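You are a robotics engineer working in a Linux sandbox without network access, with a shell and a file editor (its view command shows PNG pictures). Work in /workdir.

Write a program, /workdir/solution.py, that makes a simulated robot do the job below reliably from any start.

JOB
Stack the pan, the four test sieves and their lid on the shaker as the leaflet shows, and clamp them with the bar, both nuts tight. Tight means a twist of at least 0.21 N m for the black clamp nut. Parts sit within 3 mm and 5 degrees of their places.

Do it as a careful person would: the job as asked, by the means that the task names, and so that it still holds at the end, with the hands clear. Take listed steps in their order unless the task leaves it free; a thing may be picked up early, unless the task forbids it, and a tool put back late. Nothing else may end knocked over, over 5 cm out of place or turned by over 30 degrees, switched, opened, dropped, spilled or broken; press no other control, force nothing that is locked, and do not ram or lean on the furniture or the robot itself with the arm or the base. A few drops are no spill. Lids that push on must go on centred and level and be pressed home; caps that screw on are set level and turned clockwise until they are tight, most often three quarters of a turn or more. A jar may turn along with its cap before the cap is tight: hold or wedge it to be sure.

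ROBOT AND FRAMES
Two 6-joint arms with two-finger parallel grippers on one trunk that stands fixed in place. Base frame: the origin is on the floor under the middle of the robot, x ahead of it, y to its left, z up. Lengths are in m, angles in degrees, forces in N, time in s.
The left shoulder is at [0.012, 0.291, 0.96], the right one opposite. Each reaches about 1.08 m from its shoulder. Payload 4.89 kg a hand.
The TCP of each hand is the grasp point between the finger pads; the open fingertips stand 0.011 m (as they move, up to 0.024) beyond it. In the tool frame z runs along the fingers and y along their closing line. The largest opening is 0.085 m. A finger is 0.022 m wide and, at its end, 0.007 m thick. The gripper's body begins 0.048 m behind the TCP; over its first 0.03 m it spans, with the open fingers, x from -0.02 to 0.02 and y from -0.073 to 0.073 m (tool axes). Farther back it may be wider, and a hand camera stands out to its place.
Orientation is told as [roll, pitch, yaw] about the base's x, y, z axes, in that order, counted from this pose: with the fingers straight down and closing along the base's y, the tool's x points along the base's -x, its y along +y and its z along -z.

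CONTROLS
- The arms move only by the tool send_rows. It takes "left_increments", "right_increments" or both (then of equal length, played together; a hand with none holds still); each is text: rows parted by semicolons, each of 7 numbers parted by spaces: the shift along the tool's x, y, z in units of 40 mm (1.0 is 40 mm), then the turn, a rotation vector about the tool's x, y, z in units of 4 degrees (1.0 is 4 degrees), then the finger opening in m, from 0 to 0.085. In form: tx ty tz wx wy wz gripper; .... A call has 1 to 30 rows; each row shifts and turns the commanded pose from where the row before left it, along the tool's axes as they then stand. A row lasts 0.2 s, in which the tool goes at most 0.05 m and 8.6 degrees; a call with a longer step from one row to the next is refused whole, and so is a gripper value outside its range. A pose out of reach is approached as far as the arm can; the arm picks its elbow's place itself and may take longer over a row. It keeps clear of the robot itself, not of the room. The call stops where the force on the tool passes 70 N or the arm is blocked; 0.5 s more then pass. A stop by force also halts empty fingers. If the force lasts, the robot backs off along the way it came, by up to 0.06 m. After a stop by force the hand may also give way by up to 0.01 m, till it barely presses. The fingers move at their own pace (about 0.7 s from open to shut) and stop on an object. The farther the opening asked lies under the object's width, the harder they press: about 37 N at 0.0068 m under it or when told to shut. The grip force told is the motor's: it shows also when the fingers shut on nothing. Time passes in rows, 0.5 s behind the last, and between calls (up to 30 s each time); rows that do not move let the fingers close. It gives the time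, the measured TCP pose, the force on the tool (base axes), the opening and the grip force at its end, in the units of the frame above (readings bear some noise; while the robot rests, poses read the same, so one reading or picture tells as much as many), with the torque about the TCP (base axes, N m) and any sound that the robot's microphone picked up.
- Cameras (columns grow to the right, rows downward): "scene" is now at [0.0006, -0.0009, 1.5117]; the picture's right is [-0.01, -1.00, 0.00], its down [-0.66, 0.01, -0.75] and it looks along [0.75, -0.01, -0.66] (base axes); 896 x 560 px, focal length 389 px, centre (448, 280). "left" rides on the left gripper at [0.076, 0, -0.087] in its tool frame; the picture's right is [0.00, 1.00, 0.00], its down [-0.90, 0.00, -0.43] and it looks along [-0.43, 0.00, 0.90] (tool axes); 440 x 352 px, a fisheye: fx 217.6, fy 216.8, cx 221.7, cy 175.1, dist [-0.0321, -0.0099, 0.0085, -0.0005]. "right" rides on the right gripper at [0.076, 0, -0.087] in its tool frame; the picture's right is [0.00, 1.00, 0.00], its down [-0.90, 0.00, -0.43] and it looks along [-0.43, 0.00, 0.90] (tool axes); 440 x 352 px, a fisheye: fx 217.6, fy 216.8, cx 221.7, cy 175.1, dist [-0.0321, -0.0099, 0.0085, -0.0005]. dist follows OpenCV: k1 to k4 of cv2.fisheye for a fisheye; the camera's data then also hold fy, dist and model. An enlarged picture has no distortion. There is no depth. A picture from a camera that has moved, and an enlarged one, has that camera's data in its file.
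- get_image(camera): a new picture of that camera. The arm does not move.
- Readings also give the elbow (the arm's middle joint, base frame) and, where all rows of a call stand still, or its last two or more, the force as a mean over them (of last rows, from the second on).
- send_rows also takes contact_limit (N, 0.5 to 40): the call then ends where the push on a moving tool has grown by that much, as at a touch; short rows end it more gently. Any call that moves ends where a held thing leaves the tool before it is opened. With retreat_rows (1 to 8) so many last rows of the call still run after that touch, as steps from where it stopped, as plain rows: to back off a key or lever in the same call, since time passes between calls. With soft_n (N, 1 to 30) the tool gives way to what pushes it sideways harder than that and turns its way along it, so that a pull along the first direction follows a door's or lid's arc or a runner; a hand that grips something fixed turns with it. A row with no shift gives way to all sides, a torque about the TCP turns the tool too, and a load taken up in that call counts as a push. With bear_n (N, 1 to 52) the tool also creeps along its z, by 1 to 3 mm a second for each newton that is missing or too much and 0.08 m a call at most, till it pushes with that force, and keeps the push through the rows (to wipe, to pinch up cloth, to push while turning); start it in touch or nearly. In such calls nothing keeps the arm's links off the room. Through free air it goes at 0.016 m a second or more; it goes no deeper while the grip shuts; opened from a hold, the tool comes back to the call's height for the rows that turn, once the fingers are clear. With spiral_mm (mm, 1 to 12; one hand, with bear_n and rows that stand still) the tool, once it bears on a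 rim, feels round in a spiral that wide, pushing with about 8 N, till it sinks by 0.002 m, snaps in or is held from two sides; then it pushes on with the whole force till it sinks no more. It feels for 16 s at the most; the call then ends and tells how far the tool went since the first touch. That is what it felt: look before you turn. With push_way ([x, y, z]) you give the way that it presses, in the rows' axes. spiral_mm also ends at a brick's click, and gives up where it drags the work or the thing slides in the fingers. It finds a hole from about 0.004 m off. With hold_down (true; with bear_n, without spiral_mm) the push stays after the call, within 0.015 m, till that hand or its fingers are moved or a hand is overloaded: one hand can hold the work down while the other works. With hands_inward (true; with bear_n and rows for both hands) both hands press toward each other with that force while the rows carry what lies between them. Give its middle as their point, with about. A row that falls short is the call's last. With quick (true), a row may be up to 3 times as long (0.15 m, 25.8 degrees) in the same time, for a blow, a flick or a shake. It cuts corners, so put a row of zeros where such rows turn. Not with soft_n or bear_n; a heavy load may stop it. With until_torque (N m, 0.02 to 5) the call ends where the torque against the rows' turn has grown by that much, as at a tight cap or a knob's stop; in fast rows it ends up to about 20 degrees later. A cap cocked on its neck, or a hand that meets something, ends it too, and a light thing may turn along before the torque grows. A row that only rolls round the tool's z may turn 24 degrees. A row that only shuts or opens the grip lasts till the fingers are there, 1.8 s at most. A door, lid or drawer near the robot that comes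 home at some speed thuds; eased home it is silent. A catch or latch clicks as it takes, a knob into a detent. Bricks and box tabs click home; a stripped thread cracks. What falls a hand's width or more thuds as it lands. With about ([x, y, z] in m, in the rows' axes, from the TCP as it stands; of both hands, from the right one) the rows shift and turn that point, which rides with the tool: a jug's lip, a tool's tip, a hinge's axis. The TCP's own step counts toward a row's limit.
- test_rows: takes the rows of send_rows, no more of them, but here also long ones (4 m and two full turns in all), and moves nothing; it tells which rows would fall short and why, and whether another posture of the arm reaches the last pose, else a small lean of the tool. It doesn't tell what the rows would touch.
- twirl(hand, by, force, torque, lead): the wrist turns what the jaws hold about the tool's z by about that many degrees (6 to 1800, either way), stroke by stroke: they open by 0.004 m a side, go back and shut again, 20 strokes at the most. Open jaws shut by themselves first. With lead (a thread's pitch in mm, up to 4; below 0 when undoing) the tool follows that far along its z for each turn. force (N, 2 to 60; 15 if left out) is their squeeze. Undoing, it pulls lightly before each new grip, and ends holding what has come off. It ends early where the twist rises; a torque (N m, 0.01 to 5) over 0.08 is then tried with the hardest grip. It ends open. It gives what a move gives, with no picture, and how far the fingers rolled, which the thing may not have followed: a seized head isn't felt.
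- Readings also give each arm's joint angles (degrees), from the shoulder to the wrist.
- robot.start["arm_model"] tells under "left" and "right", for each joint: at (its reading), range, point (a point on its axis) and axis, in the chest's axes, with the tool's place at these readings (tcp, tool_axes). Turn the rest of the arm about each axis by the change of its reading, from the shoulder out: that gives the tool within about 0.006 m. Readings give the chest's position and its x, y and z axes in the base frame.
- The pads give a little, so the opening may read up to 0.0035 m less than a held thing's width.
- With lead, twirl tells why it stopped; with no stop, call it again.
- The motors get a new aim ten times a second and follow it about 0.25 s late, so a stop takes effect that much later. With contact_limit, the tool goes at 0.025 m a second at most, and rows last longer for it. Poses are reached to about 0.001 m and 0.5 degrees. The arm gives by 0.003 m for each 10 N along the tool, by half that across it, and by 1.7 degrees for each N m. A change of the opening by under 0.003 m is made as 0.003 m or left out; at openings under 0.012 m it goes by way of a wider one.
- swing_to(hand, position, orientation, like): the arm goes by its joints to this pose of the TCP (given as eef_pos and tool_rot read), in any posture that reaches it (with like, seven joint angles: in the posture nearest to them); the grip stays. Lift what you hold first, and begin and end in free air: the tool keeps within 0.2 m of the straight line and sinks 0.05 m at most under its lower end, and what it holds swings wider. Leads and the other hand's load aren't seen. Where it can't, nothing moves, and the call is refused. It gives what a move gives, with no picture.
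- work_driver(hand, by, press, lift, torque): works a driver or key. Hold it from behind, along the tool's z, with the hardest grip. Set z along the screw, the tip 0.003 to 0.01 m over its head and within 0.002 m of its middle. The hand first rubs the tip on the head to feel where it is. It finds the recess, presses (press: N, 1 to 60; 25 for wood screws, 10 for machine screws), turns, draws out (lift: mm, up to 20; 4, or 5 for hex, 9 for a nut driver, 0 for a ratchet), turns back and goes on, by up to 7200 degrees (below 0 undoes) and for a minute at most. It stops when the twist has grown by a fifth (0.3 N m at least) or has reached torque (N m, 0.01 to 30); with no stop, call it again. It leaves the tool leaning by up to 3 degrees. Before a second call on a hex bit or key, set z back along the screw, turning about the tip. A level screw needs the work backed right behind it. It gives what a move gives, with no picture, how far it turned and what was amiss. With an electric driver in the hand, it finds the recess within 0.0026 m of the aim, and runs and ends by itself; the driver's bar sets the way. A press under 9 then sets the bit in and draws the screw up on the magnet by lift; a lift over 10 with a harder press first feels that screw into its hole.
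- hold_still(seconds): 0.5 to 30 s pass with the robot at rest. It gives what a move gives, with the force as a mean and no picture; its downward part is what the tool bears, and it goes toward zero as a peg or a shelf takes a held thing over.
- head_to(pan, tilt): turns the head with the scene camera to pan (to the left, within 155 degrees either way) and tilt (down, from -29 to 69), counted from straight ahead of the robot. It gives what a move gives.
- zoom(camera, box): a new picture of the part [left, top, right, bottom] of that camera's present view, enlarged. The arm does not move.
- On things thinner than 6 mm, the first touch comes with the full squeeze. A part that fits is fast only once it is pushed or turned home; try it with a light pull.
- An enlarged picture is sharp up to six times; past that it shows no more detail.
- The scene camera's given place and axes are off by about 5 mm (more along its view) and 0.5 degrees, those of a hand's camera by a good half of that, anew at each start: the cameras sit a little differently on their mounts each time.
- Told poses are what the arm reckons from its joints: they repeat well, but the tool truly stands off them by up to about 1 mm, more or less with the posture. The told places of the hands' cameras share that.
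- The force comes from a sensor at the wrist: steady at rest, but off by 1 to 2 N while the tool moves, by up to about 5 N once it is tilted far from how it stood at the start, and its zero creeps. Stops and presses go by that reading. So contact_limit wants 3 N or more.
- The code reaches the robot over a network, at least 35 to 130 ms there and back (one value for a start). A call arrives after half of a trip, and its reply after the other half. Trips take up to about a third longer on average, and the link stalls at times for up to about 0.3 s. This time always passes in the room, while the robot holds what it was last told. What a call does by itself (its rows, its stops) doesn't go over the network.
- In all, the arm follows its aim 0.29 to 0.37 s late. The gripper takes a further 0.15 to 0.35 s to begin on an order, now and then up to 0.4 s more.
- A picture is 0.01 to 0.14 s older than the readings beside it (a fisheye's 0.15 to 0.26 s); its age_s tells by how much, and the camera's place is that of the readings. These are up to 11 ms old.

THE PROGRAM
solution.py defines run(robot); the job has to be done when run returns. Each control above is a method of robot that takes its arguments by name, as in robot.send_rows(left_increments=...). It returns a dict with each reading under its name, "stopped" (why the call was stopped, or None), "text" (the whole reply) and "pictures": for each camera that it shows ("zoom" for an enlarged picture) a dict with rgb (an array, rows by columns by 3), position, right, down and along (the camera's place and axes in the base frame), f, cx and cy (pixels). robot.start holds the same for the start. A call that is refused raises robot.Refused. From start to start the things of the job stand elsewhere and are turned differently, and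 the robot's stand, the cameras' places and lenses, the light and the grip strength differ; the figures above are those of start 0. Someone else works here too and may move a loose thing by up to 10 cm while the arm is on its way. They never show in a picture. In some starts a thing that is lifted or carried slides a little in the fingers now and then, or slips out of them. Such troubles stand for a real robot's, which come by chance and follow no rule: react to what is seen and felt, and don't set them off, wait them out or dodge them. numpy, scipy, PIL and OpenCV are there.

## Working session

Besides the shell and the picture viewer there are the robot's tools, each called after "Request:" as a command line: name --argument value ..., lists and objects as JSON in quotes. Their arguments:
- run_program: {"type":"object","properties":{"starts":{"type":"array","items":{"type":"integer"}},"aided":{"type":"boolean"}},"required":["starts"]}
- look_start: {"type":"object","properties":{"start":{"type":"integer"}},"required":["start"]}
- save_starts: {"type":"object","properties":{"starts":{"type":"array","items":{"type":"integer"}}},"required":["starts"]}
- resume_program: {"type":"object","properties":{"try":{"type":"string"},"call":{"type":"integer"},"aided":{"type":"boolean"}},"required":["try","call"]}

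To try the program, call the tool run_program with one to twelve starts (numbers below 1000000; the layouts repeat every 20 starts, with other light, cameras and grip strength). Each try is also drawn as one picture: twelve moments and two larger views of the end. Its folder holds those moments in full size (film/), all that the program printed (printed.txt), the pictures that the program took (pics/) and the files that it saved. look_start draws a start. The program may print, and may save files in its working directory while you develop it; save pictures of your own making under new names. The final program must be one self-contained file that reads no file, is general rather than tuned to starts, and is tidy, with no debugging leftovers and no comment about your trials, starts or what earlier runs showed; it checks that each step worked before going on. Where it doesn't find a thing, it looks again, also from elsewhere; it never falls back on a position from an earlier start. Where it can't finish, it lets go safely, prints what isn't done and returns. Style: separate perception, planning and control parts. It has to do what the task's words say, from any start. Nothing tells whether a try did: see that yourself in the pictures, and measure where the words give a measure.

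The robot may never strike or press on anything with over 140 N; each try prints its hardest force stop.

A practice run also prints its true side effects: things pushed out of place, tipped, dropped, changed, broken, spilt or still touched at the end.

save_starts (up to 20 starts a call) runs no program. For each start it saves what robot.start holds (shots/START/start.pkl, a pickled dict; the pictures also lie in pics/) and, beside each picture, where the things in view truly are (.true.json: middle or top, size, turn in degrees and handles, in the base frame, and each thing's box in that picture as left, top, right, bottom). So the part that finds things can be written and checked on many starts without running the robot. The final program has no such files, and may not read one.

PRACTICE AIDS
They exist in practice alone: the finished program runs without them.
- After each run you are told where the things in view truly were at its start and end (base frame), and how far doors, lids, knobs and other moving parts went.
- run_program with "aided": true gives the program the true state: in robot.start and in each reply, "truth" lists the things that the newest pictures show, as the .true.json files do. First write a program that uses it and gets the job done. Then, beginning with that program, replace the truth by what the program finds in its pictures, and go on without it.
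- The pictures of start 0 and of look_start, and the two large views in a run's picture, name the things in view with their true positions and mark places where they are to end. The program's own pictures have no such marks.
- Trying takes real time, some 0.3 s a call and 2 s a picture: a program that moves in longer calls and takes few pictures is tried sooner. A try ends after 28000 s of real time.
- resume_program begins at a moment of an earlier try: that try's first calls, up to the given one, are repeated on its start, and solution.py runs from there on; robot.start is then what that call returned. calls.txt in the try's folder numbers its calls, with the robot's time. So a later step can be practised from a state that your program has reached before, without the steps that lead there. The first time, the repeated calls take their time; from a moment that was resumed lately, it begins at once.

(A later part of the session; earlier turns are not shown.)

```bash
cd /workdir && cat runs/015_start0/log.txt | cut -c1-170 | head -120
```

```text
 #1 841.4 send r n8  [0.8734, -0.0292, 0.9695] [0.0, -14.9, 75.3] F [-0.2, 0.2, -0.6] T [0.0, -0.03, -0.06] w 0.0419 0.0 
 #2 842.7 send r n1  [0.8734, -0.0291, 0.9695] [0.0, -14.9, 75.3] F [0.0, 0.0, -0.5] T [0.03, -0.03, -0.05] w 0.032 16.6 
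 #3 846.4 send r n15 {'until_torque': 0.25} [0.8704, -0.0209, 0.9693] [-0.1, -14.9, -29.7] F [2.3, 6.5, 0.4] T [-0.09, 0.08, 0.01] w 0.032 17.3 
 #4 848.5 send r n1  [0.8704, -0.0209, 0.9694] [-0.2, -14.9, -29.9] F [-0.1, 0.6, 0.5] T [-0.06, 0.02, -0.04] w 0.0419 0.1 
 #5 852.2 send r n15  [0.8725, -0.0289, 0.969] [-0.2, -15.0, 75.3] F [-0.3, -0.2, -0.3] T [0.04, -0.05, -0.06] w 0.0419 0.1 
 #6 853.7 send r n1  [0.8733, -0.0292, 0.9692] [-0.3, -15.0, 75.3] F [3.0, -1.8, -0.4] T [0.03, -0.06, -0.05] w 0.0314 16.8 
 #7 857.4 send r n15 {'until_torque': 0.25} [0.8701, -0.0209, 0.9687] [-0.2, -15.0, -29.9] F [2.0, 5.6, 0.2] T [-0.05, 0.02, 0.05] w 0.0314 17.1 
 #8 859.7 send r n1  [0.8702, -0.0209, 0.9688] [-0.3, -15.0, -30.0] F [0.1, 0.2, 0.1] T [-0.02, 0.03, -0.02] w 0.0422 0.1 
 #9 863.2 send r n14  [0.8716, -0.029, 0.9678] [-0.2, -14.9, 67.7] F [0.0, -0.1, -0.2] T [0.01, 0.01, -0.05] w 0.0422 0.0 
 #10 864.5 send r n1  [0.8727, -0.0293, 0.9684] [-0.3, -15.0, 67.6] F [3.6, -1.6, -0.2] T [0.04, 0.02, -0.06] w 0.0314 18.2 
 #11 867.8 send r n13 {'until_torque': 0.25} [0.8699, -0.022, 0.9679] [0.0, -14.9, -22.5] F [0.2, 2.3, -0.1] T [0.05, -0.01, -0.05] w 0.0314 17.9 
 #12 869.0 send r n1  [0.8698, -0.0227, 0.9692] [0.0, -14.9, -22.5] F [-0.3, 0.6, -0.1] T [-0.1, -0.01, -0.04] w 0.0422 0.1 
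[(-90.0, [0.929, 0.939]), (47.0, [0.939, 0.956]), (81.0, [0.939, 0.956])] call 13
 #14 872.8 send r n14  [0.8725, -0.0285, 0.9681] [-0.3, -14.8, 75.5] F [-0.4, 0.4, -0.3] T [-0.04, -0.07, -0.07] w 0.0422 0.1 
 #15 874.3 send r n1  [0.8734, -0.0288, 0.9683] [-0.4, -14.8, 75.4] F [3.3, 0.6, -0.6] T [0.03, -0.11, -0.08] w 0.0317 36.7 
 #16 875.4 hold r n1 {'seconds': 0.5} [0.8734, -0.0288, 0.9683] [-0.4, -14.8, 75.4] F [3.2, 0.5, -0.5] T [0.02, -0.12, -0.09] w 0.0317 36.6 
 #17 876.9 send r n4  [0.8726, -0.0286, 0.9682] [-0.5, -14.8, 67.7] F [2.2, -0.4, -0.7] T [0.06, -0.35, -0.04] w 0.0317 37.0 
 #18 878.5 hold r n1 {'seconds': 1} [0.8726, -0.0286, 0.9681] [-0.5, -14.7, 67.7] F [2.1, -0.4, -0.6] T [0.01, -0.38, -0.06] w 0.0317 37.0 
  at 7.5 Tz -0.050 F [ 2.1 -0.4 -0.6] 
 #19 880.0 send r n4  [0.8721, -0.0284, 0.9681] [-0.4, -14.9, 60.5] F [2.1, 0.3, 0.4] T [-0.05, -0.38, -0.04] w 0.0317 36.9 
 #20 881.6 hold r n1 {'seconds': 1} [0.8721, -0.0283, 0.9681] [-0.5, -14.8, 60.5] F [3.2, 0.0, 0.0] T [-0.06, -0.32, -0.06] w 0.0317 37.0 
  at 15.0 Tz -0.046 F [3.2 0.  0. ] 
 #21 883.0 send r n4  [0.8717, -0.028, 0.9683] [-0.4, -14.9, 52.7] F [3.9, 0.3, 0.7] T [0.17, 0.05, -0.02] w 0.0317 36.6 
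 #22 884.6 hold r n1 {'seconds': 1} [0.8716, -0.028, 0.9683] [-0.4, -15.0, 52.7] F [4.2, 0.1, 0.3] T [0.04, -0.11, -0.06] w 0.0317 36.7 
  at 22.5 Tz -0.044 F [4.2 0.1 0.3] 
 #23 886.1 send r n4  [0.8712, -0.0276, 0.9682] [-0.2, -15.1, 45.5] F [3.8, 0.7, 0.9] T [-0.13, -0.29, -0.05] w 0.0317 36.5 
 #24 887.7 hold r n1 {'seconds': 1} [0.8712, -0.0276, 0.9682] [-0.2, -15.1, 45.4] F [4.3, 0.3, 1.0] T [0.11, 0.03, -0.07] w 0.0317 37.1 
  at 30.0 Tz -0.056 F [4.3 0.3 1. ] [(-90.0, [0.929, 0.939]), (47.0, [0.939, 0.956]), (51.0, [0.939, 0.956])]
 #26 889.2 send r n4  [0.8706, -0.0271, 0.9681] [-0.1, -15.1, 37.8] F [4.9, 0.4, -0.5] T [0.23, 0.07, -0.01] w 0.0317 37.3 
 #27 890.8 hold r n1 {'seconds': 1} [0.8706, -0.0271, 0.9681] [-0.1, -15.1, 37.7] F [4.6, 0.7, -0.1] T [0.16, 0.06, -0.03] w 0.0317 36.9 
  at 37.5 Tz -0.019 F [ 4.6  0.7 -0.1] 
 #28 892.3 send r n4  [0.8702, -0.0266, 0.968] [0.0, -15.3, 30.4] F [4.7, -0.2, 0.4] T [0.28, 0.13, 0.04] w 0.0317 36.9 
 #29 893.9 hold r n1 {'seconds': 1} [0.8701, -0.0266, 0.968] [0.0, -15.3, 30.3] F [3.7, -0.5, -0.4] T [-0.13, -0.28, -0.1] w 0.0317 36.7 
  at 45.0 Tz -0.088 F [ 3.7 -0.5 -0.4] 
 #30 895.6 send r n4  [0.8699, -0.0258, 0.968] [0.0, -15.0, 22.9] F [-0.2, 0.1, -0.7] T [0.27, 0.12, 0.09] w 0.0317 36.5 
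 #31 897.1 hold r n1 {'seconds': 1} [0.8699, -0.0258, 0.968] [0.0, -14.9, 22.7] F [-0.1, 0.1, -0.3] T [0.21, -0.01, -0.01] w 0.0317 36.5 
  at 52.5 Tz -0.011 F [-0.1  0.1 -0.3] 
 #32 898.6 send r n4  [0.8698, -0.0252, 0.9679] [-0.1, -14.9, 15.5] F [-0.7, 0.9, 0.5] T [-0.2, -0.12, 0.1] w 0.0317 36.3 
 #33 900.2 hold r n1 {'seconds': 1} [0.8698, -0.0253, 0.9679] [0.2, -14.9, 15.1] F [-0.7, 1.6, 0.2] T [-0.31, -0.13, -0.08] w 0.0317 36.8 
  at 60.0 Tz -0.089 F [-0.7  1.6  0.2] [(-90.0, [0.929, 0.939]), (47.0, [0.939, 0.956]), (23.0, [0.939, 0.956])]
 #35 901.8 send r n4  [0.8696, -0.0246, 0.968] [-0.1, -15.3, 8.0] F [-0.3, 3.2, -0.2] T [0.22, 0.09, 0.08] w 0.0314 37.0 
 #36 903.3 hold r n1 {'seconds': 1} [0.8695, -0.0246, 0.9679] [0.1, -15.3, 7.7] F [-0.4, 3.2, -0.2] T [0.29, 0.03, -0.11] w 0.0314 36.6 
  at 67.5 Tz -0.127 F [-0.4  3.2 -0.2] 
 #37 904.8 send r n4  [0.8691, -0.024, 0.9679] [0.0, -15.0, 0.6] F [-0.9, 4.3, -0.2] T [0.25, 0.02, 0.26] w 0.0314 36.6 
 #38 906.4 hold r n1 {'seconds': 1} [0.8691, -0.024, 0.9679] [0.3, -14.9, 0.1] F [-1.1, 2.1, -0.2] T [0.35, 0.12, -0.01] w 0.0314 36.4 
  at 75.0 Tz -0.022 F [-1.1  2.1 -0.2] 
 #39 907.9 send r n4  [0.869, -0.0232, 0.9677] [0.1, -15.0, -6.8] F [-0.4, 4.8, 0.1] T [0.05, 0.19, 0.23] w 0.0307 37.0 
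 #40 909.5 hold r n1 {'seconds': 1} [0.8689, -0.0231, 0.9677] [0.0, -15.0, -7.2] F [1.4, 6.6, 0.1] T [-0.37, 0.07, 0.03] w 0.0307 36.7 
  at 82.5 Tz -0.009 F [1.4 6.6 0.1] 
 #41 910.9 send r n4  [0.8692, -0.0223, 0.9678] [0.0, -14.9, -14.1] F [1.6, 5.1, -0.5] T [-0.1, -0.05, 0.36] w 0.0307 36.9 
 #42 912.5 hold r n1 {'seconds': 1} [0.8692, -0.0222, 0.9678] [0.1, -14.9, -14.5] F [1.7, 5.2, -0.5] T [0.11, -0.18, 0.22] w 0.0307 36.8 
  at 90.0 Tz 0.189 F [ 1.7  5.2 -0.5] [(-90.0, [0.929, 0.939]), (47.0, [0.939, 0.956]), (0.0, [0.939, 0.956])]
 #44 914.1 send r n4  [0.8694, -0.0216, 0.9678] [-0.2, -14.9, -21.3] F [-1.6, 3.6, -0.2] T [0.22, -0.05, 0.41] w 0.0307 36.7 
 #45 915.7 hold r n1 {'seconds': 1} [0.8694, -0.0216, 0.9678] [-0.3, -15.0, -21.8] F [-1.0, 3.5, 0.2] T [0.08, 0.2, 0.08] w 0.0307 36.5 
  at 97.5 Tz 0.064 F [-1.   3.5  0.2] 
 #46 917.1 send r n4  [0.8694, -0.0208, 0.9679] [0.0, -14.9, -28.6] F [1.2, 5.6, 0.4] T [-0.18, 0.18, 0.55] w 0.0314 36.4 
 #47 918.7 hold r n1 {'seconds': 1} [0.8694, -0.0207, 0.9679] [0.0, -14.9, -29.1] F [-2.6, 4.7, 0.4] T [0.36, -0.17, 0.21] w 0.0314 36.9 
  at 105.0 Tz 0.194 F [-2.6  4.7  0.4] [(-90.0, [0.929, 0.939]), (47.0, [0.939, 0.956]), (-12.0, [0.939, 0.956])]
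 #49 921.0 send r n1  [0.8695, -0.0208, 0.968] [0.1, -14.9, -29.1] F [0.0, 0.7, -0.1] T [-0.1, 0.01, -0.05] w 0.0419 0.1 
 #50 924.6 send r n15  [0.8728, -0.0291, 0.9684] [0.0, -14.7, 74.7] F [-0.1, 0.1, -0.4] T [0.0, -0.01, -0.05] w 0.0419 0.1 
 #51 926.5 send r n1  [0.8734, -0.0294, 0.9686] [-0.3, -14.8, 74.7] F [5.8, 1.1, -0.5] T [0.1, -0.25, -0.22] w 0.032 36.5 
 #52 927.6 hold r n1 {'seconds': 0.5} [0.8734, -0.0294, 0.9686] [-0.3, -14.7, 74.6] F [2.9, 0.4, 0.8] T [-0.03, -0.4, -0.08] w 0.032 36.3 
 #53 929.1 send r n4  [0.8725, -0.0297, 0.9685] [-0.4, -14.7, 67.5] F [3.8, 0.4, 0.0] T [0.03, -0.19, -0.03] w 0.0314 36.9 
 #54 930.7 hold r n1 {'seconds': 1} [0.8725, -0.0297, 0.9685] [-0.3, -14.8, 67.2] F [5.1, 0.7, -0.2] T [0.09, 0.28, -0.13] w 0.0314 36.6 
  at 112.5 Tz -0.103 F [ 5.1  0.7 -0.2] 
 #55 932.1 send r n4  [0.872, -0.0288, 0.9686] [-0.6, -14.8, 60.6] F [2.9, -0.6, 0.6] T [-0.09, -0.04, 0.47] w 0.0314 36.9 
 #56 933.7 hold r n1 {'seconds': 1} [0.8719, -0.0288, 0.9685] [-0.6, -14.8, 60.2] F [4.6, -0.1, -0.1] T [0.21, 0.23, 0.2] w 0.0314 36.7 
  at 120.0 Tz 0.222 F [ 4.6 -0.1 -0.1] [(-90.0, [0.929, 0.939]), (47.0, [0.939, 0.956]), (-13.0, [0.939, 0.956])]
 #58 935.3 send r n4  [0.8715, -0.0283, 0.9684] [-0.4, -14.7, 53.0] F [0.0, -0.4, 0.1] T [-0.15, -0.16, 0.43] w 0.0317 37.2 
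 #59 936.9 hold r n1 {'seconds': 1} [0.8715, -0.0284, 0.9683] [-0.1, -14.8, 52.5] F [-0.9, 0.5, -0.3] T [-0.32, -0.27, 0.16] w 0.0317 36.9 
  at 127.5 Tz 0.154 F [-0.9  0.5 -0.3] [(-90.0, [0.929, 0.939]), (47.0, [0.939, 0.956]), (-15.0, [0.939, 0.956])]
 #61 938.4 send r n4  [0.871, -0.028, 0.9682] [-0.1, -14.8, 45.5] F [-1.7, 0.7, 0.1] T [-0.12, -0.08, 0.34] w 0.032 36.8 
 #62 940.0 hold r n1 {'seconds': 1} [0.871, -0.0279, 0.9683] [-0.1, -14.8, 45.2] F [-0.3, 0.6, -0.7] T [0.26, 0.31, 0.11] w 0.032 36.8 
  at 135.0 Tz 0.107 F [-0.3  0.6 -0.7] 
 #63 941.5 send r n4  [0.8705, -0.0271, 0.9681] [-0.3, -14.8, 37.6] F [-1.0, 0.4, 0.1] T [0.03, 0.04, 0.16] w 0.0317 36.8 
 #64 943.1 hold r n1 {'seconds': 1} [0.8705, -0.0271, 0.9681] [-0.4, -14.8, 37.3] F [-1.3, 1.5, 0.1] T [0.12, 0.1, 0.04] w 0.0317 37.0 
  at 142.5 Tz 0.029 F [-1.3  1.5  0.1] 
 #65 944.6 send r n4  [0.8698, -0.0268, 0.9682] [-0.2, -14.8, 30.4] F [-0.9, 0.7, 0.0] T [-0.12, 0.04, 0.28] w 0.0307 36.7 
 #66 946.1 hold r n1 {'seconds': 1} [0.8698, -0.0268, 0.9682] [-0.1, -14.8, 30.0] F [-1.8, 1.1, -0.1] T [-0.07, 0.1, 0.18] w 0.0307 36.2 
  at 150.0 Tz 0.169 F [-1.8  1.1 -0.1] [(-90.0, [0.929, 0.939]), (47.0, [0.939, 0.956]), (-16.0, [0.939, 0.956])]
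 #68 947.7 send r n4  [0.8693, -0.0261, 0.968] [-0.3, -15.1, 23.2] F [-1.2, 3.4, -0.2] T [0.23, 0.09, 0.48] w 0.0317 36.9 
 #69 949.3 hold r n1 {'seconds': 1} [0.8693, -0.0261, 0.9679] [-0.2, -15.1, 22.8] F [-2.0, 3.7, -0.1] T [-0.36, 0.0, 0.18] w 0.0317 36.8 
  at 157.5 Tz 0.155 F [-2.   3.7 -0.1] [(-90.0, [0.929, 0.939]), (47.0, [0.939, 0.956]), (-16.0, [0.939, 0.956])]
 #71 950.9 send r n4  [0.8693, -0.0254, 0.9679] [-0.1, -14.9, 15.6] F [0.1, 4.0, -0.1] T [-0.18, -0.08, 0.29] w 0.032 36.8 
 #72 952.4 hold r n1 {'seconds': 1} [0.8693, -0.0254, 0.9679] [0.0, -15.0, 15.2] F [0.1, 5.2, -0.1] T [0.18, 0.06, 0.2] w 0.032 36.8 
  at 165.0 Tz 0.171 F [ 0.1  5.2 -0.1] [(-90.0, [0.929, 0.939]), (47.0, [0.939, 0.956]), (-17.0, [0.939, 0.956])]
 #74 954.0 send r n4  [0.8691, -0.0246, 0.9681] [-0.2, -15.0, 7.8] F [-1.4, 2.6, 0.9] T [0.32, 0.11, 0.2] w 0.0317 36.4 
 #75 955.6 hold r n1 {'seconds': 1} [0.8691, -0.0245, 0.9681] [-0.3, -15.0, 7.5] F [-1.2, 3.2, 0.2] T [0.49, 0.12, 0.06] w 0.0317 36.5 
  at 172.5 Tz 0.041 F [-1.2  3.2  0.2] 
 #76 957.1 send r n4  [0.869, -0.024, 0.9678] [-0.1, -15.1, 0.3] F [-1.0, 4.4, 0.2] T [0.17, 0.07, 0.2] w 0.0314 37.2 
 #77 958.6 hold r n1 {'seconds': 1} [0.869, -0.024, 0.9678] [-0.2, -15.0, 0.0] F [-1.5, 3.4, 0.3] T [0.12, -0.08, -0.06] w 0.0314 36.5 
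  at 180.0 Tz -0.080 F [-1.5  3.4  0.3] [(-90.0, [0.929, 0.939]), (47.0, [0.939, 0.956]), (-17.0, [0.939, 0.956])]
 #79 960.2 send r n4  [0.869, -0.0231, 0.9679] [-0.2, -15.3, -6.5] F [0.4, 4.4, 0.1] T [-0.29, 0.07, 0.49] w 0.0314 36.3 
 #80 961.8 hold r n1 {'seconds': 1} [0.869, -0.0231, 0.9679] [0.0, -15.3, -7.1] F [0.8, 5.5, 0.2] T [-0.32, 0.02, 0.28] w 0.0314 37.0 
  at 187.5 Tz 0.247 F [0.8 5.5 0.2] [(-90.0, [0.929, 0.939]), (47.0, [0.939, 0.956]), (-18.0, [0.939, 0.956])]
 #82 963.4 send r n4  [0.8689, -0.0221, 0.9678] [-0.3, -15.2, -14.3] F [1.4, 5.8, 0.4] T [-0.11, -0.01, 0.39] w 0.032 36.7 
 #83 965.0 hold r n1 {'seconds': 1} [0.8689, -0.0221, 0.9678] [-0.1, -15.1, -14.7] F [2.2, 7.1, 0.1] T [-0.07, -0.06, 0.32] w 0.032 36.9 
  at 195.0 Tz 0.273 F [2.2 7.1 0.1] [(-90.0, [0.929, 0.939]), (47.0, [0.939, 0.956]), (-19.0, [0.939, 0.956])]
 #85 966.6 send r n4  [0.8697, -0.0217, 0.9677] [0.1, -15.0, -22.0] F [0.9, 6.8, 0.3] T [0.03, -0.01, 0.29] w 0.032 36.4 
 #86 968.1 hold r n1 {'seconds': 1} [0.8697, -0.0217, 0.9677] [0.0, -15.0, -22.4] F [-1.0, 5.7, 0.4] T [0.22, 0.03, 0.11] w 0.032 36.6 
  at 202.5 Tz 0.083 F [-1.   5.7  0.4] 
 #87 969.6 send r n4  [0.8704, -0.021, 0.968] [0.0, -15.2, -30.0] F [1.0, 7.4, 0.2] T [0.14, -0.07, 0.11] w 0.0314 36.8 
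 #88 971.2 hold r n1 {'seconds': 1} [0.8703, -0.021, 0.968] [0.0, -15.2, -30.3] F [1.7, 8.0, 0.3] T [-0.29, 0.06, -0.11] w 0.0314 37.1 
  at 210.0 Tz -0.152 F [1.7 8.  0.3] [(-90.0, [0.929, 0.939]), (47.0, [0.939, 0.956]), (-19.0, [0.939, 0.956])]
 #90 973.4 send r n1  [0.8704, -0.0211, 0.9681] [0.1, -15.1, -30.5] F [0.1, 1.2, 0.4] T [-0.17, 0.06, -0.06] w 0.0419 0.1 
 #91 977.1 send r n15  [0.8725, -0.0298, 0.9682] [-0.1, -14.5, 74.8] F [-0.1, 0.6, -0.5] T [-0.06, -0.02, -0.05] w 0.0419 0.1 
 #92 979.0 send r n1  [0.8734, -0.0299, 0.9687] [-0.4, -14.6, 74.8] F [3.6, 0.9, 1.1] T [-0.19, -0.33, 0.03] w 0.032 36.7 
 #93 980.1 hold r n1 {'seconds': 0.5} [0.8734, -0.0299, 0.9686] [-0.4, -14.6, 74.9] F [6.7, 1.7, -0.2] T [-0.04, -0.31, -0.16] w 0.032 37.4 
 #94 981.6 send r n4  [0.8728, -0.029, 0.9686] [-0.3, -14.9, 67.9] F [3.5, 1.3, -0.7] T [-0.09, -0.33, 0.13] w 0.032 36.8 
 #95 983.1 hold r n1 {'seconds': 1} [0.8728, -0.0291, 0.9686] [-0.3, -15.0, 67.6] F [6.1, 1.4, -0.7] T [0.13, -0.22, -0.06] w 0.032 36.9 
  at 217.5 Tz -0.033 F [ 6.1  1.4 -0.7] 
 #96 984.6 send r n4  [0.872, -0.0289, 0.9684] [-0.2, -14.9, 60.0] F [5.6, 0.3, -0.5] T [0.08, 0.11, -0.02] w 0.0314 37.1 
 #97 986.2 hold r n1 {'seconds': 1} [0.872, -0.0288, 0.9684] [-0.3, -15.0, 59.7] F [6.1, 0.1, -0.4] T [0.14, 0.05, -0.2] w 0.0314 36.3 
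  at 225.0 Tz -0.172 F [ 6.1  0.1 -0.4] 
 #98 987.7 send r n4  [0.8715, -0.0284, 0.9684] [-0.5, -15.1, 53.3] F [1.9, 0.5, -0.5] T [-0.27, -0.28, 0.28] w 0.0314 37.3 
 #99 989.3 hold r n1 {'seconds': 1} [0.8716, -0.0283, 0.9683] [-0.4, -15.1, 52.9] F [-0.4, 1.7, 0.1] T [-0.13, -0.22, 0.28] w 0.0314 37.0 
  at 232.5 Tz 0.273 F [-0.4  1.7  0.1] [(-90.0, [0.929, 0.939]), (47.0, [0.939, 0.956]), (-20.0, [0.939, 0.956])]
 #101 990.9 send r n4  [0.8707, -0.0284, 0.9684] [-0.2, -14.9, 45.8] F [0.8, -0.3, -0.2] T [0.06, -0.02, 0.4] w 0.0317 36.9 
 #102 992.5 hold r n1 {'seconds': 1} [0.8706, -0.0283, 0.9683] [-0.2, -14.9, 45.3] F [1.1, 0.0, -0.4] T [-0.16, -0.09, 0.03] w 0.0317 37.2 
  at 240.0 Tz 0.035 F [ 1.1  0.  -0.4] [(-90.0, [0.929, 0.939]), (47.0, [0.939, 0.956]), (-20.0, [0.939, 0.956])]
```

```bash
cd /workdir && cat src/a_model.py src/b_see.py
```

```text
"""Stack the pan, the sieves and the lid on the shaker and clamp them with the bar and two nuts."""

import itertools
from dataclasses import dataclass, field

import cv2
import numpy as np
from scipy import ndimage
from scipy.spatial.transform import Rotation

# ======================================================================================
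# The things of the job and the robot (m, degrees, N)
# ======================================================================================

SIEVES = ("blue", "green", "yellow", "red")
STACK = ("pan",) + SIEVES + ("lid",)

BENCH_HEIGHT = 0.74

RIM_OUTER, RIM_INNER, RIM_HEIGHT, FOOT_HEIGHT = 0.0525, 0.0499, 0.032, 0.007
SIEVE_BORE, SIEVE_DEPTH = 0.0492, 0.0229
LID_HEIGHT, LID_DISC, KNOB_RADIUS, KNOB_HEIGHT = 0.010, 0.003, 0.009, 0.024
BAR_HALF, BAR_HEIGHT, BAR_HOLE, BAR_WINDOW = (0.019, 0.092), 0.010, 0.005, 0.012
REST_HALF, REST_HEIGHT = (0.026, 0.070), 0.013
NUT_RADIUS, NUT_BORE, NUT_HEIGHT, HUB_HEIGHT = 0.016, 0.0045, 0.017, 0.005
CHAMFER, THREAD_PITCH = 0.001, 0.00125

PLATE_HEIGHT, PLATE_HALF, PLATE_THICKNESS = 0.0525, (0.0616, 0.0916), 0.008
BODY_HALF = (0.078, 0.108)
RING_INNER, RING_OUTER, RING_HEIGHT, RING_FLOOR = 0.050, 0.055, 0.0053, 0.0015
ROD_OFFSET, ROD_RADIUS, ROD_LENGTH = 0.074, 0.004, 0.1645

SIDE = {"left": 1, "right": -1}
ARM_BASE = np.array([0.06, 0.42, 0.96])
UPPER_ARM, FOREARM, WRIST_ASIDE, WRIST_AHEAD, WRIST_TO_TCP = 0.425, 0.392, 0.134, 0.100, 0.242
FINGER_HALF_WIDTH, FULLY_OPEN = 0.011, 0.085
CAMERA_PLACE, CAMERA_AXIS = np.array([0.076, 0.0, -0.087]), np.array([-0.43, 0.0, 0.903])

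X, Y, Z = np.eye(3)
FINGERS_DOWN = np.diag([-1.0, 1.0, -1.0])

# The leaflet's steps in their order: where the top face of each part ends, counted from the middle of the plate.
SEATS = {name: (RING_FLOOR + RIM_HEIGHT + level * (RIM_HEIGHT - FOOT_HEIGHT)) * Z for level, name in enumerate(STACK[:-1])}
SEATS["lid"] = SEATS[SIEVES[-1]] + LID_DISC * Z
SEATS["bar"] = SEATS["lid"] + BAR_HEIGHT * Z
SEATS.update({f"nut {hand}": SEATS["bar"] + NUT_HEIGHT * Z + side * ROD_OFFSET * Y for hand, side in SIDE.items()})
SEARCH_ORDER = ("bar", *SIEVES, "lid", "pan", "nut left", "nut right")


@dataclass(frozen=True)
class Kind:
    """How one kind of part is shaped and held."""

    half: tuple  # the plan is this rectangle, widened all round by radius
    radius: float
    height: float
    grip_points: tuple  # where the pads meet it, in its own frame
    grip_yaw: float
    grip_depth: float  # how far the fingertips may go under a grip point
    width: float  # between the pads
    opening: float  # of the fingers on their way to it
    most_tilt: int
    hover: float  # height over its seat from which it is lowered


WALL = (RIM_OUTER + SIEVE_BORE) / 2
RING = Kind((0, 0), RIM_OUTER, RIM_HEIGHT, ((0, WALL, -0.009), (0, -WALL, -0.009)), 0, 0.0095, 0.0032, 0.024, 30, 0.020)
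LID = Kind((0, 0), RIM_OUTER, LID_HEIGHT, ((0, 0, 0.012),), 0, 0.0095, 0.018, 0.045, 55, 0.020)
BAR = Kind(BAR_HALF, 0, BAR_HEIGHT, ((0, 0, -0.005),), 90, 0.0045, 0.038, 0.060, 30, 0.042)
NUT = Kind((0, 0), NUT_RADIUS, NUT_HEIGHT, ((0, 0, -0.006),), 0, 0.008, 0.032, 0.050, 35, 0.030)


def kind_of(name):
    return {"lid": LID, "bar": BAR, "nut": NUT}.get(name.split()[0], RING)


class Trouble(Exception):
    """A step did not work."""


def turned(rotation_vector):
    return Rotation.from_rotvec(rotation_vector, degrees=True).as_matrix()


def turn_of(matrix):
    return Rotation.from_matrix(matrix).as_rotvec(degrees=True)


def unit(vectors):
    return vectors / np.maximum(np.linalg.norm(vectors, axis=-1, keepdims=True), 1e-12)


def spokes(count):
    """Level unit vectors all round."""
    angles = np.linspace(0, 2 * np.pi, count, endpoint=False)
    return np.column_stack([np.cos(angles), np.sin(angles), np.zeros(count)])


def wrapped(angle, period=360.0):
    return (angle + period / 2) % period - period / 2


def fingertip(opening):
    """How far the fingertips stand beyond the TCP."""
    return float(np.interp(opening, [0.003, 0.03, 0.05, 0.07, 0.085], [0.0242, 0.0237, 0.021, 0.0163, 0.011]))


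@dataclass
class Pose:
    """A frame in the base frame. A part's frame lies in the middle of its top face, z up."""

    position: np.ndarray
    axes: np.ndarray = field(default_factory=lambda: np.eye(3))

    def __matmul__(self, other):
        return Pose(self.outward(other.position), self.axes @ other.axes)

    def inverse(self):
        return Pose(-self.position @ self.axes, self.axes.T)

    def outward(self, points):
        return np.asarray(points) @ self.axes.T + self.position

    def inward(self, points):
        return (np.asarray(points) - self.position) @ self.axes

    def shifted(self, shift):
        return Pose(self.position + shift, self.axes)

    def turned_about(self, point, rotation_vector):
        matrix = turned(rotation_vector)
        return Pose(point + matrix @ (self.position - point), matrix @ self.axes)

    @property
    def yaw(self):
        return np.degrees(np.arctan2(-self.axes[0, 1], self.axes[1, 1]))

    @property
    def lean(self):
        return np.degrees(np.arccos(np.clip(self.axes[2, 2], -1, 1)))


def tool_axes(angles):
    """The tool's axes for [roll, pitch, yaw], one triple or many."""
    return Rotation.from_euler("xyz", angles, degrees=True).as_matrix() @ FINGERS_DOWN


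def tool_angles(axes):
    return Rotation.from_matrix(axes @ FINGERS_DOWN).as_euler("xyz", degrees=True)


def tilted_tool(yaw, tilt):
    """Tool axes with a level closing line and the fingers tilted toward the direction yaw."""
    return tool_axes([0.0, -tilt, yaw])


# ======================================================================================
# Perception
# ======================================================================================


class View:
    """A picture with its camera, and the hand that may stand in its way."""

    def __init__(self, picture, mount, bias, hand=None, opening=FULLY_OPEN):
        self.picture, self.hand, self.opening = picture, hand, opening
        self.rgb = cv2.GaussianBlur(np.float32(picture["rgb"]), (0, 0), 0.7)
        self.fisheye = picture.get("model") == "fisheye"
        if self.fisheye:
            rows, columns = np.indices(self.rgb.shape[:2])
            self.rgb[np.hypot(columns - picture["cx"], rows - picture["cy"]) > 1.02 * picture["f"]] = np.nan
        left, _, right = np.linalg.svd(np.column_stack([picture[k] for k in ("right", "down", "along")]))
        self.told = Pose(np.array(picture["position"]) + bias, left @ right)
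        self.camera = self.told @ mount

    def project(self, points, camera=None):
        """Pixel places of points in the base frame."""
        x, y, z = np.moveaxis((camera or self.camera).inward(points), -1, 0)
        lens = self.picture
        if self.fisheye:
            off_axis = np.maximum(np.hypot(x, y), 1e-9)
            angle = np.arctan2(off_axis, z)
            scale = angle * np.polyval([*lens["dist"][::-1], 1.0], angle**2) / off_axis
        else:
            scale = 1 / np.maximum(z, 1e-4)
        return np.stack([lens["cx"] + lens["f"] * x * scale, lens["cy"] + lens.get("fy", lens["f"]) * y * scale], -1) - 0.5

    def read(self, pixels):
        """Colours at pixel places (rows of them); NaN outside the picture."""
        return cv2.remap(self.rgb, np.float32(pixels), None, cv2.INTER_LINEAR, borderValue=(np.nan,) * 3)

    def hidden(self, points):
        """Which points the camera's own gripper covers."""
        covered = np.zeros(points.shape[:-1], bool)
        if self.hand is None:
            return covered
        eye, points = self.hand.inward(self.camera.position), self.hand.inward(points)
        gap, tip = self.opening / 2, fingertip(self.opening)
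        for depth in (0.019, 0.012, 0.0, -0.012):
            share = (eye[0] - depth) / np.maximum(eye[0] - points[..., 0], 1e-6)
            y = np.abs(eye[1] + share * (points[..., 1] - eye[1]))
            z = eye[2] + share * (points[..., 2] - eye[2])
            finger = (z < tip + 0.002) & (y > gap - 0.001) & (y < gap + 0.016) & (abs(depth) < 0.015)
            linkage = (z < tip - 0.036) & (y > gap - 0.004) & (y < gap + 0.02 + 1.3 * (tip - 0.036 - z))
            covered |= (share < 1) & (y < 0.078) & (finger | linkage | (z < -0.046))
        return covered


class Outline:
    """Edge points of a thing in its own frame. Each has the edge's direction, a direction across it and
    whether the picture grows brighter (1), darker (-1) or just differs (0) that way."""

    def __init__(self):
        self.table = np.zeros((0, 10))

    def add(self, points, along, across, sign, where=slice(None)):
        columns = np.broadcast_arrays(points, along, across)
        self.table = np.vstack([self.table, np.column_stack([*columns, np.full(len(points), sign)])[where]])

    def circle(self, middle, radius, sign, count, where=slice(None)):
        out = spokes(count)
        self.add(middle + radius * out, np.cross(Z, out), out, sign, where)

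    def line(self, start, end, across, sign, count):
        self.add(np.linspace(start, end, count), unit(end - start), across, sign)

    def flanks(self, eye, foot, radius, length, sign, count):
        """Both sides of an upright cylinder."""
        sight = (eye - foot) * [1, 1, 0]
        if np.linalg.norm(sight) > 3 * radius:
            share = radius / np.linalg.norm(sight)
            for side in (-1, 1):
                out = share * unit(sight) + side * np.sqrt(1 - share**2) * np.cross(Z, unit(sight))
                self.line(foot + radius * out, foot + radius * out + length * Z, out, sign, count)

    def seen_in(self, view, pose):
        """The points with their pixel places, the unit vectors across the edges there, and the signs."""
        points, along, across = self.table[:, :3], self.table[:, 3:6], self.table[:, 6:9]
        pixels = view.project(pose.outward(points))
        normal = unit((view.project(pose.outward(points + 1e-4 * along)) - pixels)[:, ::-1] * [1, -1])
        normal *= np.sign(np.sum((view.project(pose.outward(points + 1e-4 * across)) - pixels) * normal, 1))[:, None]
        keep = ~view.hidden(pose.outward(points)) & np.isfinite(view.read(pixels[None])[0, :, 0])
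        return points[keep], pixels[keep], normal[keep], self.table[keep, 9]


def facing(eye, middle, radius, count):
    """How squarely the wall of an upright cylinder faces eye at each of count points round it (-1 to 1)."""
    out = spokes(count)
    return np.sum(out * unit(eye - middle - radius * out), 1)


def rectangle_sides(half):
    """For each side of a rectangle: the way out, the side's middle and half of its run."""
    return [(s * out, s * out * a, along * b) for out, along, (a, b) in ((X, Y, half), (Y, X, half[::-1])) for s in (1, -1)]


def ring_outline(eye):
    outline = Outline()
    for radius in (RIM_OUTER, RIM_INNER):
        outline.circle(0 * Z, radius, 0, 120)
    outline.circle(-SIEVE_DEPTH * Z, SIEVE_BORE, 0, 120, facing(eye, -SIEVE_DEPTH * Z, SIEVE_BORE, 120) < -0.15)
    return outline


def lid_outline(eye):
    outline = Outline()
    outline.circle(0 * Z, RIM_OUTER, 0, 120)
    outline.circle(-LID_DISC * Z, RIM_OUTER, 0, 120, facing(eye, 0 * Z, RIM_OUTER, 120) > 0.3)
    outline.circle(0 * Z, KNOB_RADIUS, 1, 40, facing(eye, 0 * Z, KNOB_RADIUS, 40) > 0.05)
    outline.circle((KNOB_HEIGHT - CHAMFER) * Z, KNOB_RADIUS, 1, 40, facing(eye, KNOB_HEIGHT * Z, KNOB_RADIUS, 40) < -0.05)
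    outline.flanks(eye, 0.003 * Z, KNOB_RADIUS, KNOB_HEIGHT - 0.006, 1, 10)
    return outline


def bar_outline(eye):
    outline = Outline()
    for out, middle, run in rectangle_sides(BAR_HALF):
        outline.line(middle - 0.92 * run, middle + 0.92 * run, out, 0, int(np.linalg.norm(run) / 0.0015))
    for side in (1, -1):
        outline.circle(side * ROD_OFFSET * Y, BAR_HOLE, 0, 24)
    outline.circle(0 * Z, BAR_WINDOW, 0, 36)
    return outline


def nut_outline(eye):
    outline, low = Outline(), (HUB_HEIGHT + CHAMFER - NUT_HEIGHT) * Z
    near = facing(eye, 0 * Z, NUT_RADIUS, 60)
    outline.circle(-CHAMFER * Z, NUT_RADIUS, 1, 60, near < 0)
    outline.circle(low, NUT_RADIUS, 1, 60, near > 0.05)
    outline.circle(0 * Z, NUT_RADIUS - CHAMFER, 0, 60, near > 0)
    outline.circle(0 * Z, NUT_BORE, 0, 40)
    return outline


def shaker_outline(eye):
    """The empty shaker; its frame lies in the middle of the plate."""
    outline = Outline()
    for out, middle, run in rectangle_sides(PLATE_HALF):
        slope = (eye - middle) @ out / eye[2]
        if slope > -0.65:
            middle = middle - Z * PLATE_THICKNESS * (slope > 0)
            outline.line(middle - 0.9 * run, middle + 0.9 * run, out, 1, 30)
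    near = facing(eye, RING_HEIGHT * Z, RING_INNER, 72)
    outline.circle(RING_HEIGHT * Z, RING_INNER, 1, 72, near < -0.24)
    outline.circle(RING_HEIGHT * Z, RING_OUTER, -1, 72, near > 0.24)
    for side in (1, -1):
        outline.flanks(eye, side * ROD_OFFSET * Y + 0.05 * Z, ROD_RADIUS, ROD_LENGTH - 0.056, 1, 25)
    return outline


OUTLINES = {RING: ring_outline, LID: lid_outline, BAR: bar_outline, NUT: nut_outline}
PROFILE_STEP = 0.25


def edges_across(view, pixels, normal, signs, reach):
    """Two tables over the points and the offsets across them: where the nearest edge lies, and how clear it is."""
    steps = np.arange(-reach, reach + 0.01, PROFILE_STEP)
    line, along = pixels[:, None] + steps[:, None] * normal[:, None], normal[:, None, ::-1] * [1, -1]
    profiles = np.mean([view.read(line + aside * along) for aside in (-2, -1, 0, 1, 2)], 0)
    slopes = ndimage.gaussian_filter1d(profiles, 2, axis=1, order=1, mode="nearest") / PROFILE_STEP
    change = np.where(signs[:, None] == 0, np.linalg.norm(slopes, axis=-1) / np.sqrt(3), signs[:, None] * slopes.mean(-1))
    strength = np.nan_to_num(change / (profiles.mean(-1) + 25))
    strength *= (strength > 0.008) & (strength == ndimage.maximum_filter1d(strength, 9, axis=1))
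    nearest = ndimage.distance_transform_edt(strength == 0, (1e4, 1), return_distances=False, return_indices=True)[1]
    strength = np.take_along_axis(strength, nearest, 1)
    return steps[nearest], strength / (strength + 0.012)


def best_match(slopes, places, clarity, start, spread):
    """Slide points onto their nearest edges from many guesses round start; give the best state and its support.

    slopes tells how many pixels each point moves across its edge for each element of the state.
    """
    guesses = np.random.default_rng(0).normal(size=(int(20 + 700 * spread), len(start)))
    guesses[0] = 0
    states, rows = start + spread * guesses, np.arange(len(slopes))
    squares = (slopes[:, :, None] * slopes[:, None]).reshape(len(slopes), -1)
    for softness in (4, 3, 2, 1.5, 1, 1, 0.8, 0.8, 0.8):
        moves = (states - start) @ slopes.T
        columns = np.clip(np.rint(moves / PROFILE_STEP).astype(int) + places.shape[1] // 2, 0, places.shape[1] - 1)
        misses, weights = places[rows, columns] - moves, clarity[rows, columns]
        support = np.mean(weights * np.exp(-(misses**2) / 2), 1)
        weights = weights / (1 + (misses / softness) ** 2) ** 2
        stiffness = (weights @ squares).reshape(-1, len(start), len(start)) + 0.25 * np.eye(len(start))
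        states = states + np.linalg.solve(stiffness, ((weights * misses) @ slopes - 0.25 * states)[..., None])[..., 0]
    best = np.argmax(support - 0.008 * np.sum(states**2, 1))
    return states[best], support[best]


@dataclass
class Fit:
    pose: Pose
    mount: Pose
    support: float


def fit_outline(views, outline_from, pose, freedom, mount_freedom=(0,) * 6):
    """Move pose (and, if it is free, the camera's mount) till the outline lies on the pictures' edges.

    A freedom is how far each of three shifts and three turns may be expected to go.
    """
    mount = views[0].told.inverse() @ views[0].camera
    scale = np.array([*freedom, *mount_freedom], float)
    basis = np.diag(scale)[scale > 0]

    def placed(state):
        return [start @ Pose(step[:3], turned(step[3:])) for start, step in zip((pose, mount), (state @ basis).reshape(2, 6))]

    state, support = np.zeros(len(basis)), 0.0
    for spread in (1.0, 0.3, 0.05):
        thing, camera = placed(state)
        nudged = [placed(state + nudge) for nudge in 0.01 * np.eye(len(state))]
        seen, slopes = [], []
        for view in views:
            view.camera = view.told @ camera
            points, pixels, normal, signs = outline_from(thing.inward(view.camera.position)).seen_in(view, thing)
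            if len(points) >= 12:
                seen.append((view, pixels, normal, signs))
                moved = np.array([view.project(t.outward(points), view.told @ c) for t, c in nudged])
                slopes.append(np.sum((moved - pixels) * normal, 2).T / 0.01)
        if not seen:
            return Fit(pose, mount, 0.0)
        slopes = np.vstack(slopes)
        reach = int(5 + 2.5 * spread * np.linalg.norm(slopes, axis=1).max())
        places, clarity = (np.vstack(table) for table in zip(*(edges_across(*points, reach) for points in seen)))
        state, support = best_match(slopes, places, clarity, state, spread)
    return Fit(*placed(state), support)


CELL = 0.0015
HUES = {"red": 3, "yellow": 47, "green": 135, "blue": 213}


def cues_of(name):
    """What tells a thing from above: (cue, weight, height over its top face, outline or points)."""

    def discs(*radii):
        return np.vstack([radius * spokes(36) for radius in radii])

    overhead = 10 * Z
    if name == "shaker":
        plate = Outline()
        for out, middle, run in rectangle_sides(PLATE_HALF):
            plate.line(middle - run, middle + run, out, 0, 60)
        plate.circle(0 * Z, RING_OUTER, 0, 120)
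        body = plate.table[:240, :3] + 0.011 * plate.table[:240, 6:9]
        return [("edge", 0.6, 0, plate), ("dark", 0.6, 0, 0.9 * plate.table[:, :3]), ("dark", -0.6, -0.008, body)]
    kind = kind_of(name)
    if kind is BAR:
        face = np.array([(x, y, 0) for x in (-0.013, 0.013) for y in np.linspace(-0.085, 0.085, 30)])
        return [("edge", 1.2, 0, bar_outline(overhead)), ("dark", -0.4, 0, face)]
    if kind is NUT:
        rim = Outline()
        rim.circle(0 * Z, NUT_RADIUS, 0, 60)
        return [("edge", 0.5, -0.001, rim), ("dark", 0.8, -0.006, discs(0.009, 0.014)), ("dark", -0.7, -0.006, discs(0.023))]
    knob = ("dark", 0.5 if kind is LID else -0.5, KNOB_HEIGHT / 2, discs(0.003, 0.0065))
    if kind is LID:
        rim = Outline()
        rim.circle(0 * Z, RIM_OUTER, 0, 120)
        return [("edge", 0.8, 0, rim), knob, ("dark", -0.7, 0, discs(0.024, 0.036)), ("colour", -1.0, 0, discs(0.046))]
    rim, wall = ring_outline(overhead), discs(WALL)
    if name == "pan":
        return [("edge", 1.1, 0, rim), knob, ("colour", -1.5, -0.013, wall)]
    return [("edge", 0.6, 0, rim), (name, 2.2, -0.013, wall), ("colour", -1.0, -0.013, wall)]


class Overhead:
    """Level planes of some views, redrawn as seen from above, to search for things in."""

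    def __init__(self, views, middle, half):
        self.views, self.layers = views, {}
        x, y = np.meshgrid(*(m + np.arange(-h, h, CELL) for m, h in zip(middle, half)), indexing="ij")
        self.grid = np.dstack([x, y, 0 * x])

    def layer(self, height):
        """Maps of the cues in the plane at height; they are zero where no view sees it."""
        height = round(height, 4)
        if height not in self.layers:
            points, rgb = self.grid + height * Z, np.full(self.grid.shape, np.nan, np.float32)
            for view in self.views:
                rgb = np.where(np.isnan(rgb) & ~view.hidden(points)[..., None], view.read(view.project(points)), rgb)
            logs = np.log(rgb + 12)
            logs -= np.nanmedian(logs[::4, ::4], (0, 1))
            red, green, blue = np.moveaxis(np.nan_to_num(logs), -1, 0)
            slope = np.nan_to_num(np.gradient(logs, axis=0) + 1j * np.gradient(logs, axis=1))
            tint = red + green * np.exp(2j * np.pi / 3) + blue * np.exp(-2j * np.pi / 3)
            cues = {
                "edge": np.mean(slope**2, -1) / (np.mean(np.abs(slope) ** 2, -1) + 0.025**2),
                "dark": np.clip((-np.maximum(np.maximum(red, green), blue) - 0.3) / 0.25, 0, 1),
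                "colour": np.clip((np.abs(tint) - 0.22) / 0.25, 0, 1),
            }
            for name, hue in HUES.items():
                cues[name] = cues["colour"] * np.clip(3 - np.abs(wrapped(np.angle(tint, deg=True) - hue)) / 9, 0, 1)
            self.layers[height] = cues
        return self.layers[height]

    def likeness(self, cues, height, yaw):
        """For each place: how much it looks like a thing with these cues that has its top face at height."""
        total = 0
        for cue, weight, rise, shape in cues:
            table = shape.table if cue == "edge" else shape
            cells = np.rint(table[:, :3] @ turned(yaw * Z).T / CELL).astype(int)[:, :2]
            values = ((table[:, 6] + 1j * table[:, 7]) * np.exp(1j * np.radians(yaw))) ** 2 if cue == "edge" else 1
            size = np.abs(cells).max()
            kernel = np.zeros((2 * size + 1,) * 2, complex)
            np.add.at(kernel, tuple((cells + size).T), values * weight / len(cells))
            for part in (np.real, np.imag)[: 1 + (cue == "edge")]:
                image = np.float32(part(self.layer(height + rise)[cue]))
                total = total + cv2.filter2D(image, -1, np.float32(part(kernel)), borderType=cv2.BORDER_CONSTANT)
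        return total

    def find(self, name, height, taken=()):
        """The likeliest pose of a thing, outside the solids taken, and its likeness."""
        free = np.ones(self.grid.shape[:2], bool)
        for solid in taken:
            free &= solid.distance(self.grid + solid.pose.position[2] * Z) > 0.004
        yaws = {"bar": np.arange(-90, 90, 3), "shaker": np.arange(-30, 31, 2)}.get(name, [0])
        cues, found = cues_of(name), []
        for yaw in yaws:
            scores = np.where(free, self.likeness(cues, height, yaw), -1)
            cell = np.unravel_index(scores.argmax(), scores.shape)
            found.append((Pose(self.grid[cell] + height * Z, turned(yaw * Z)), scores[cell]))
        return max(found, key=lambda pair: pair[1])
```

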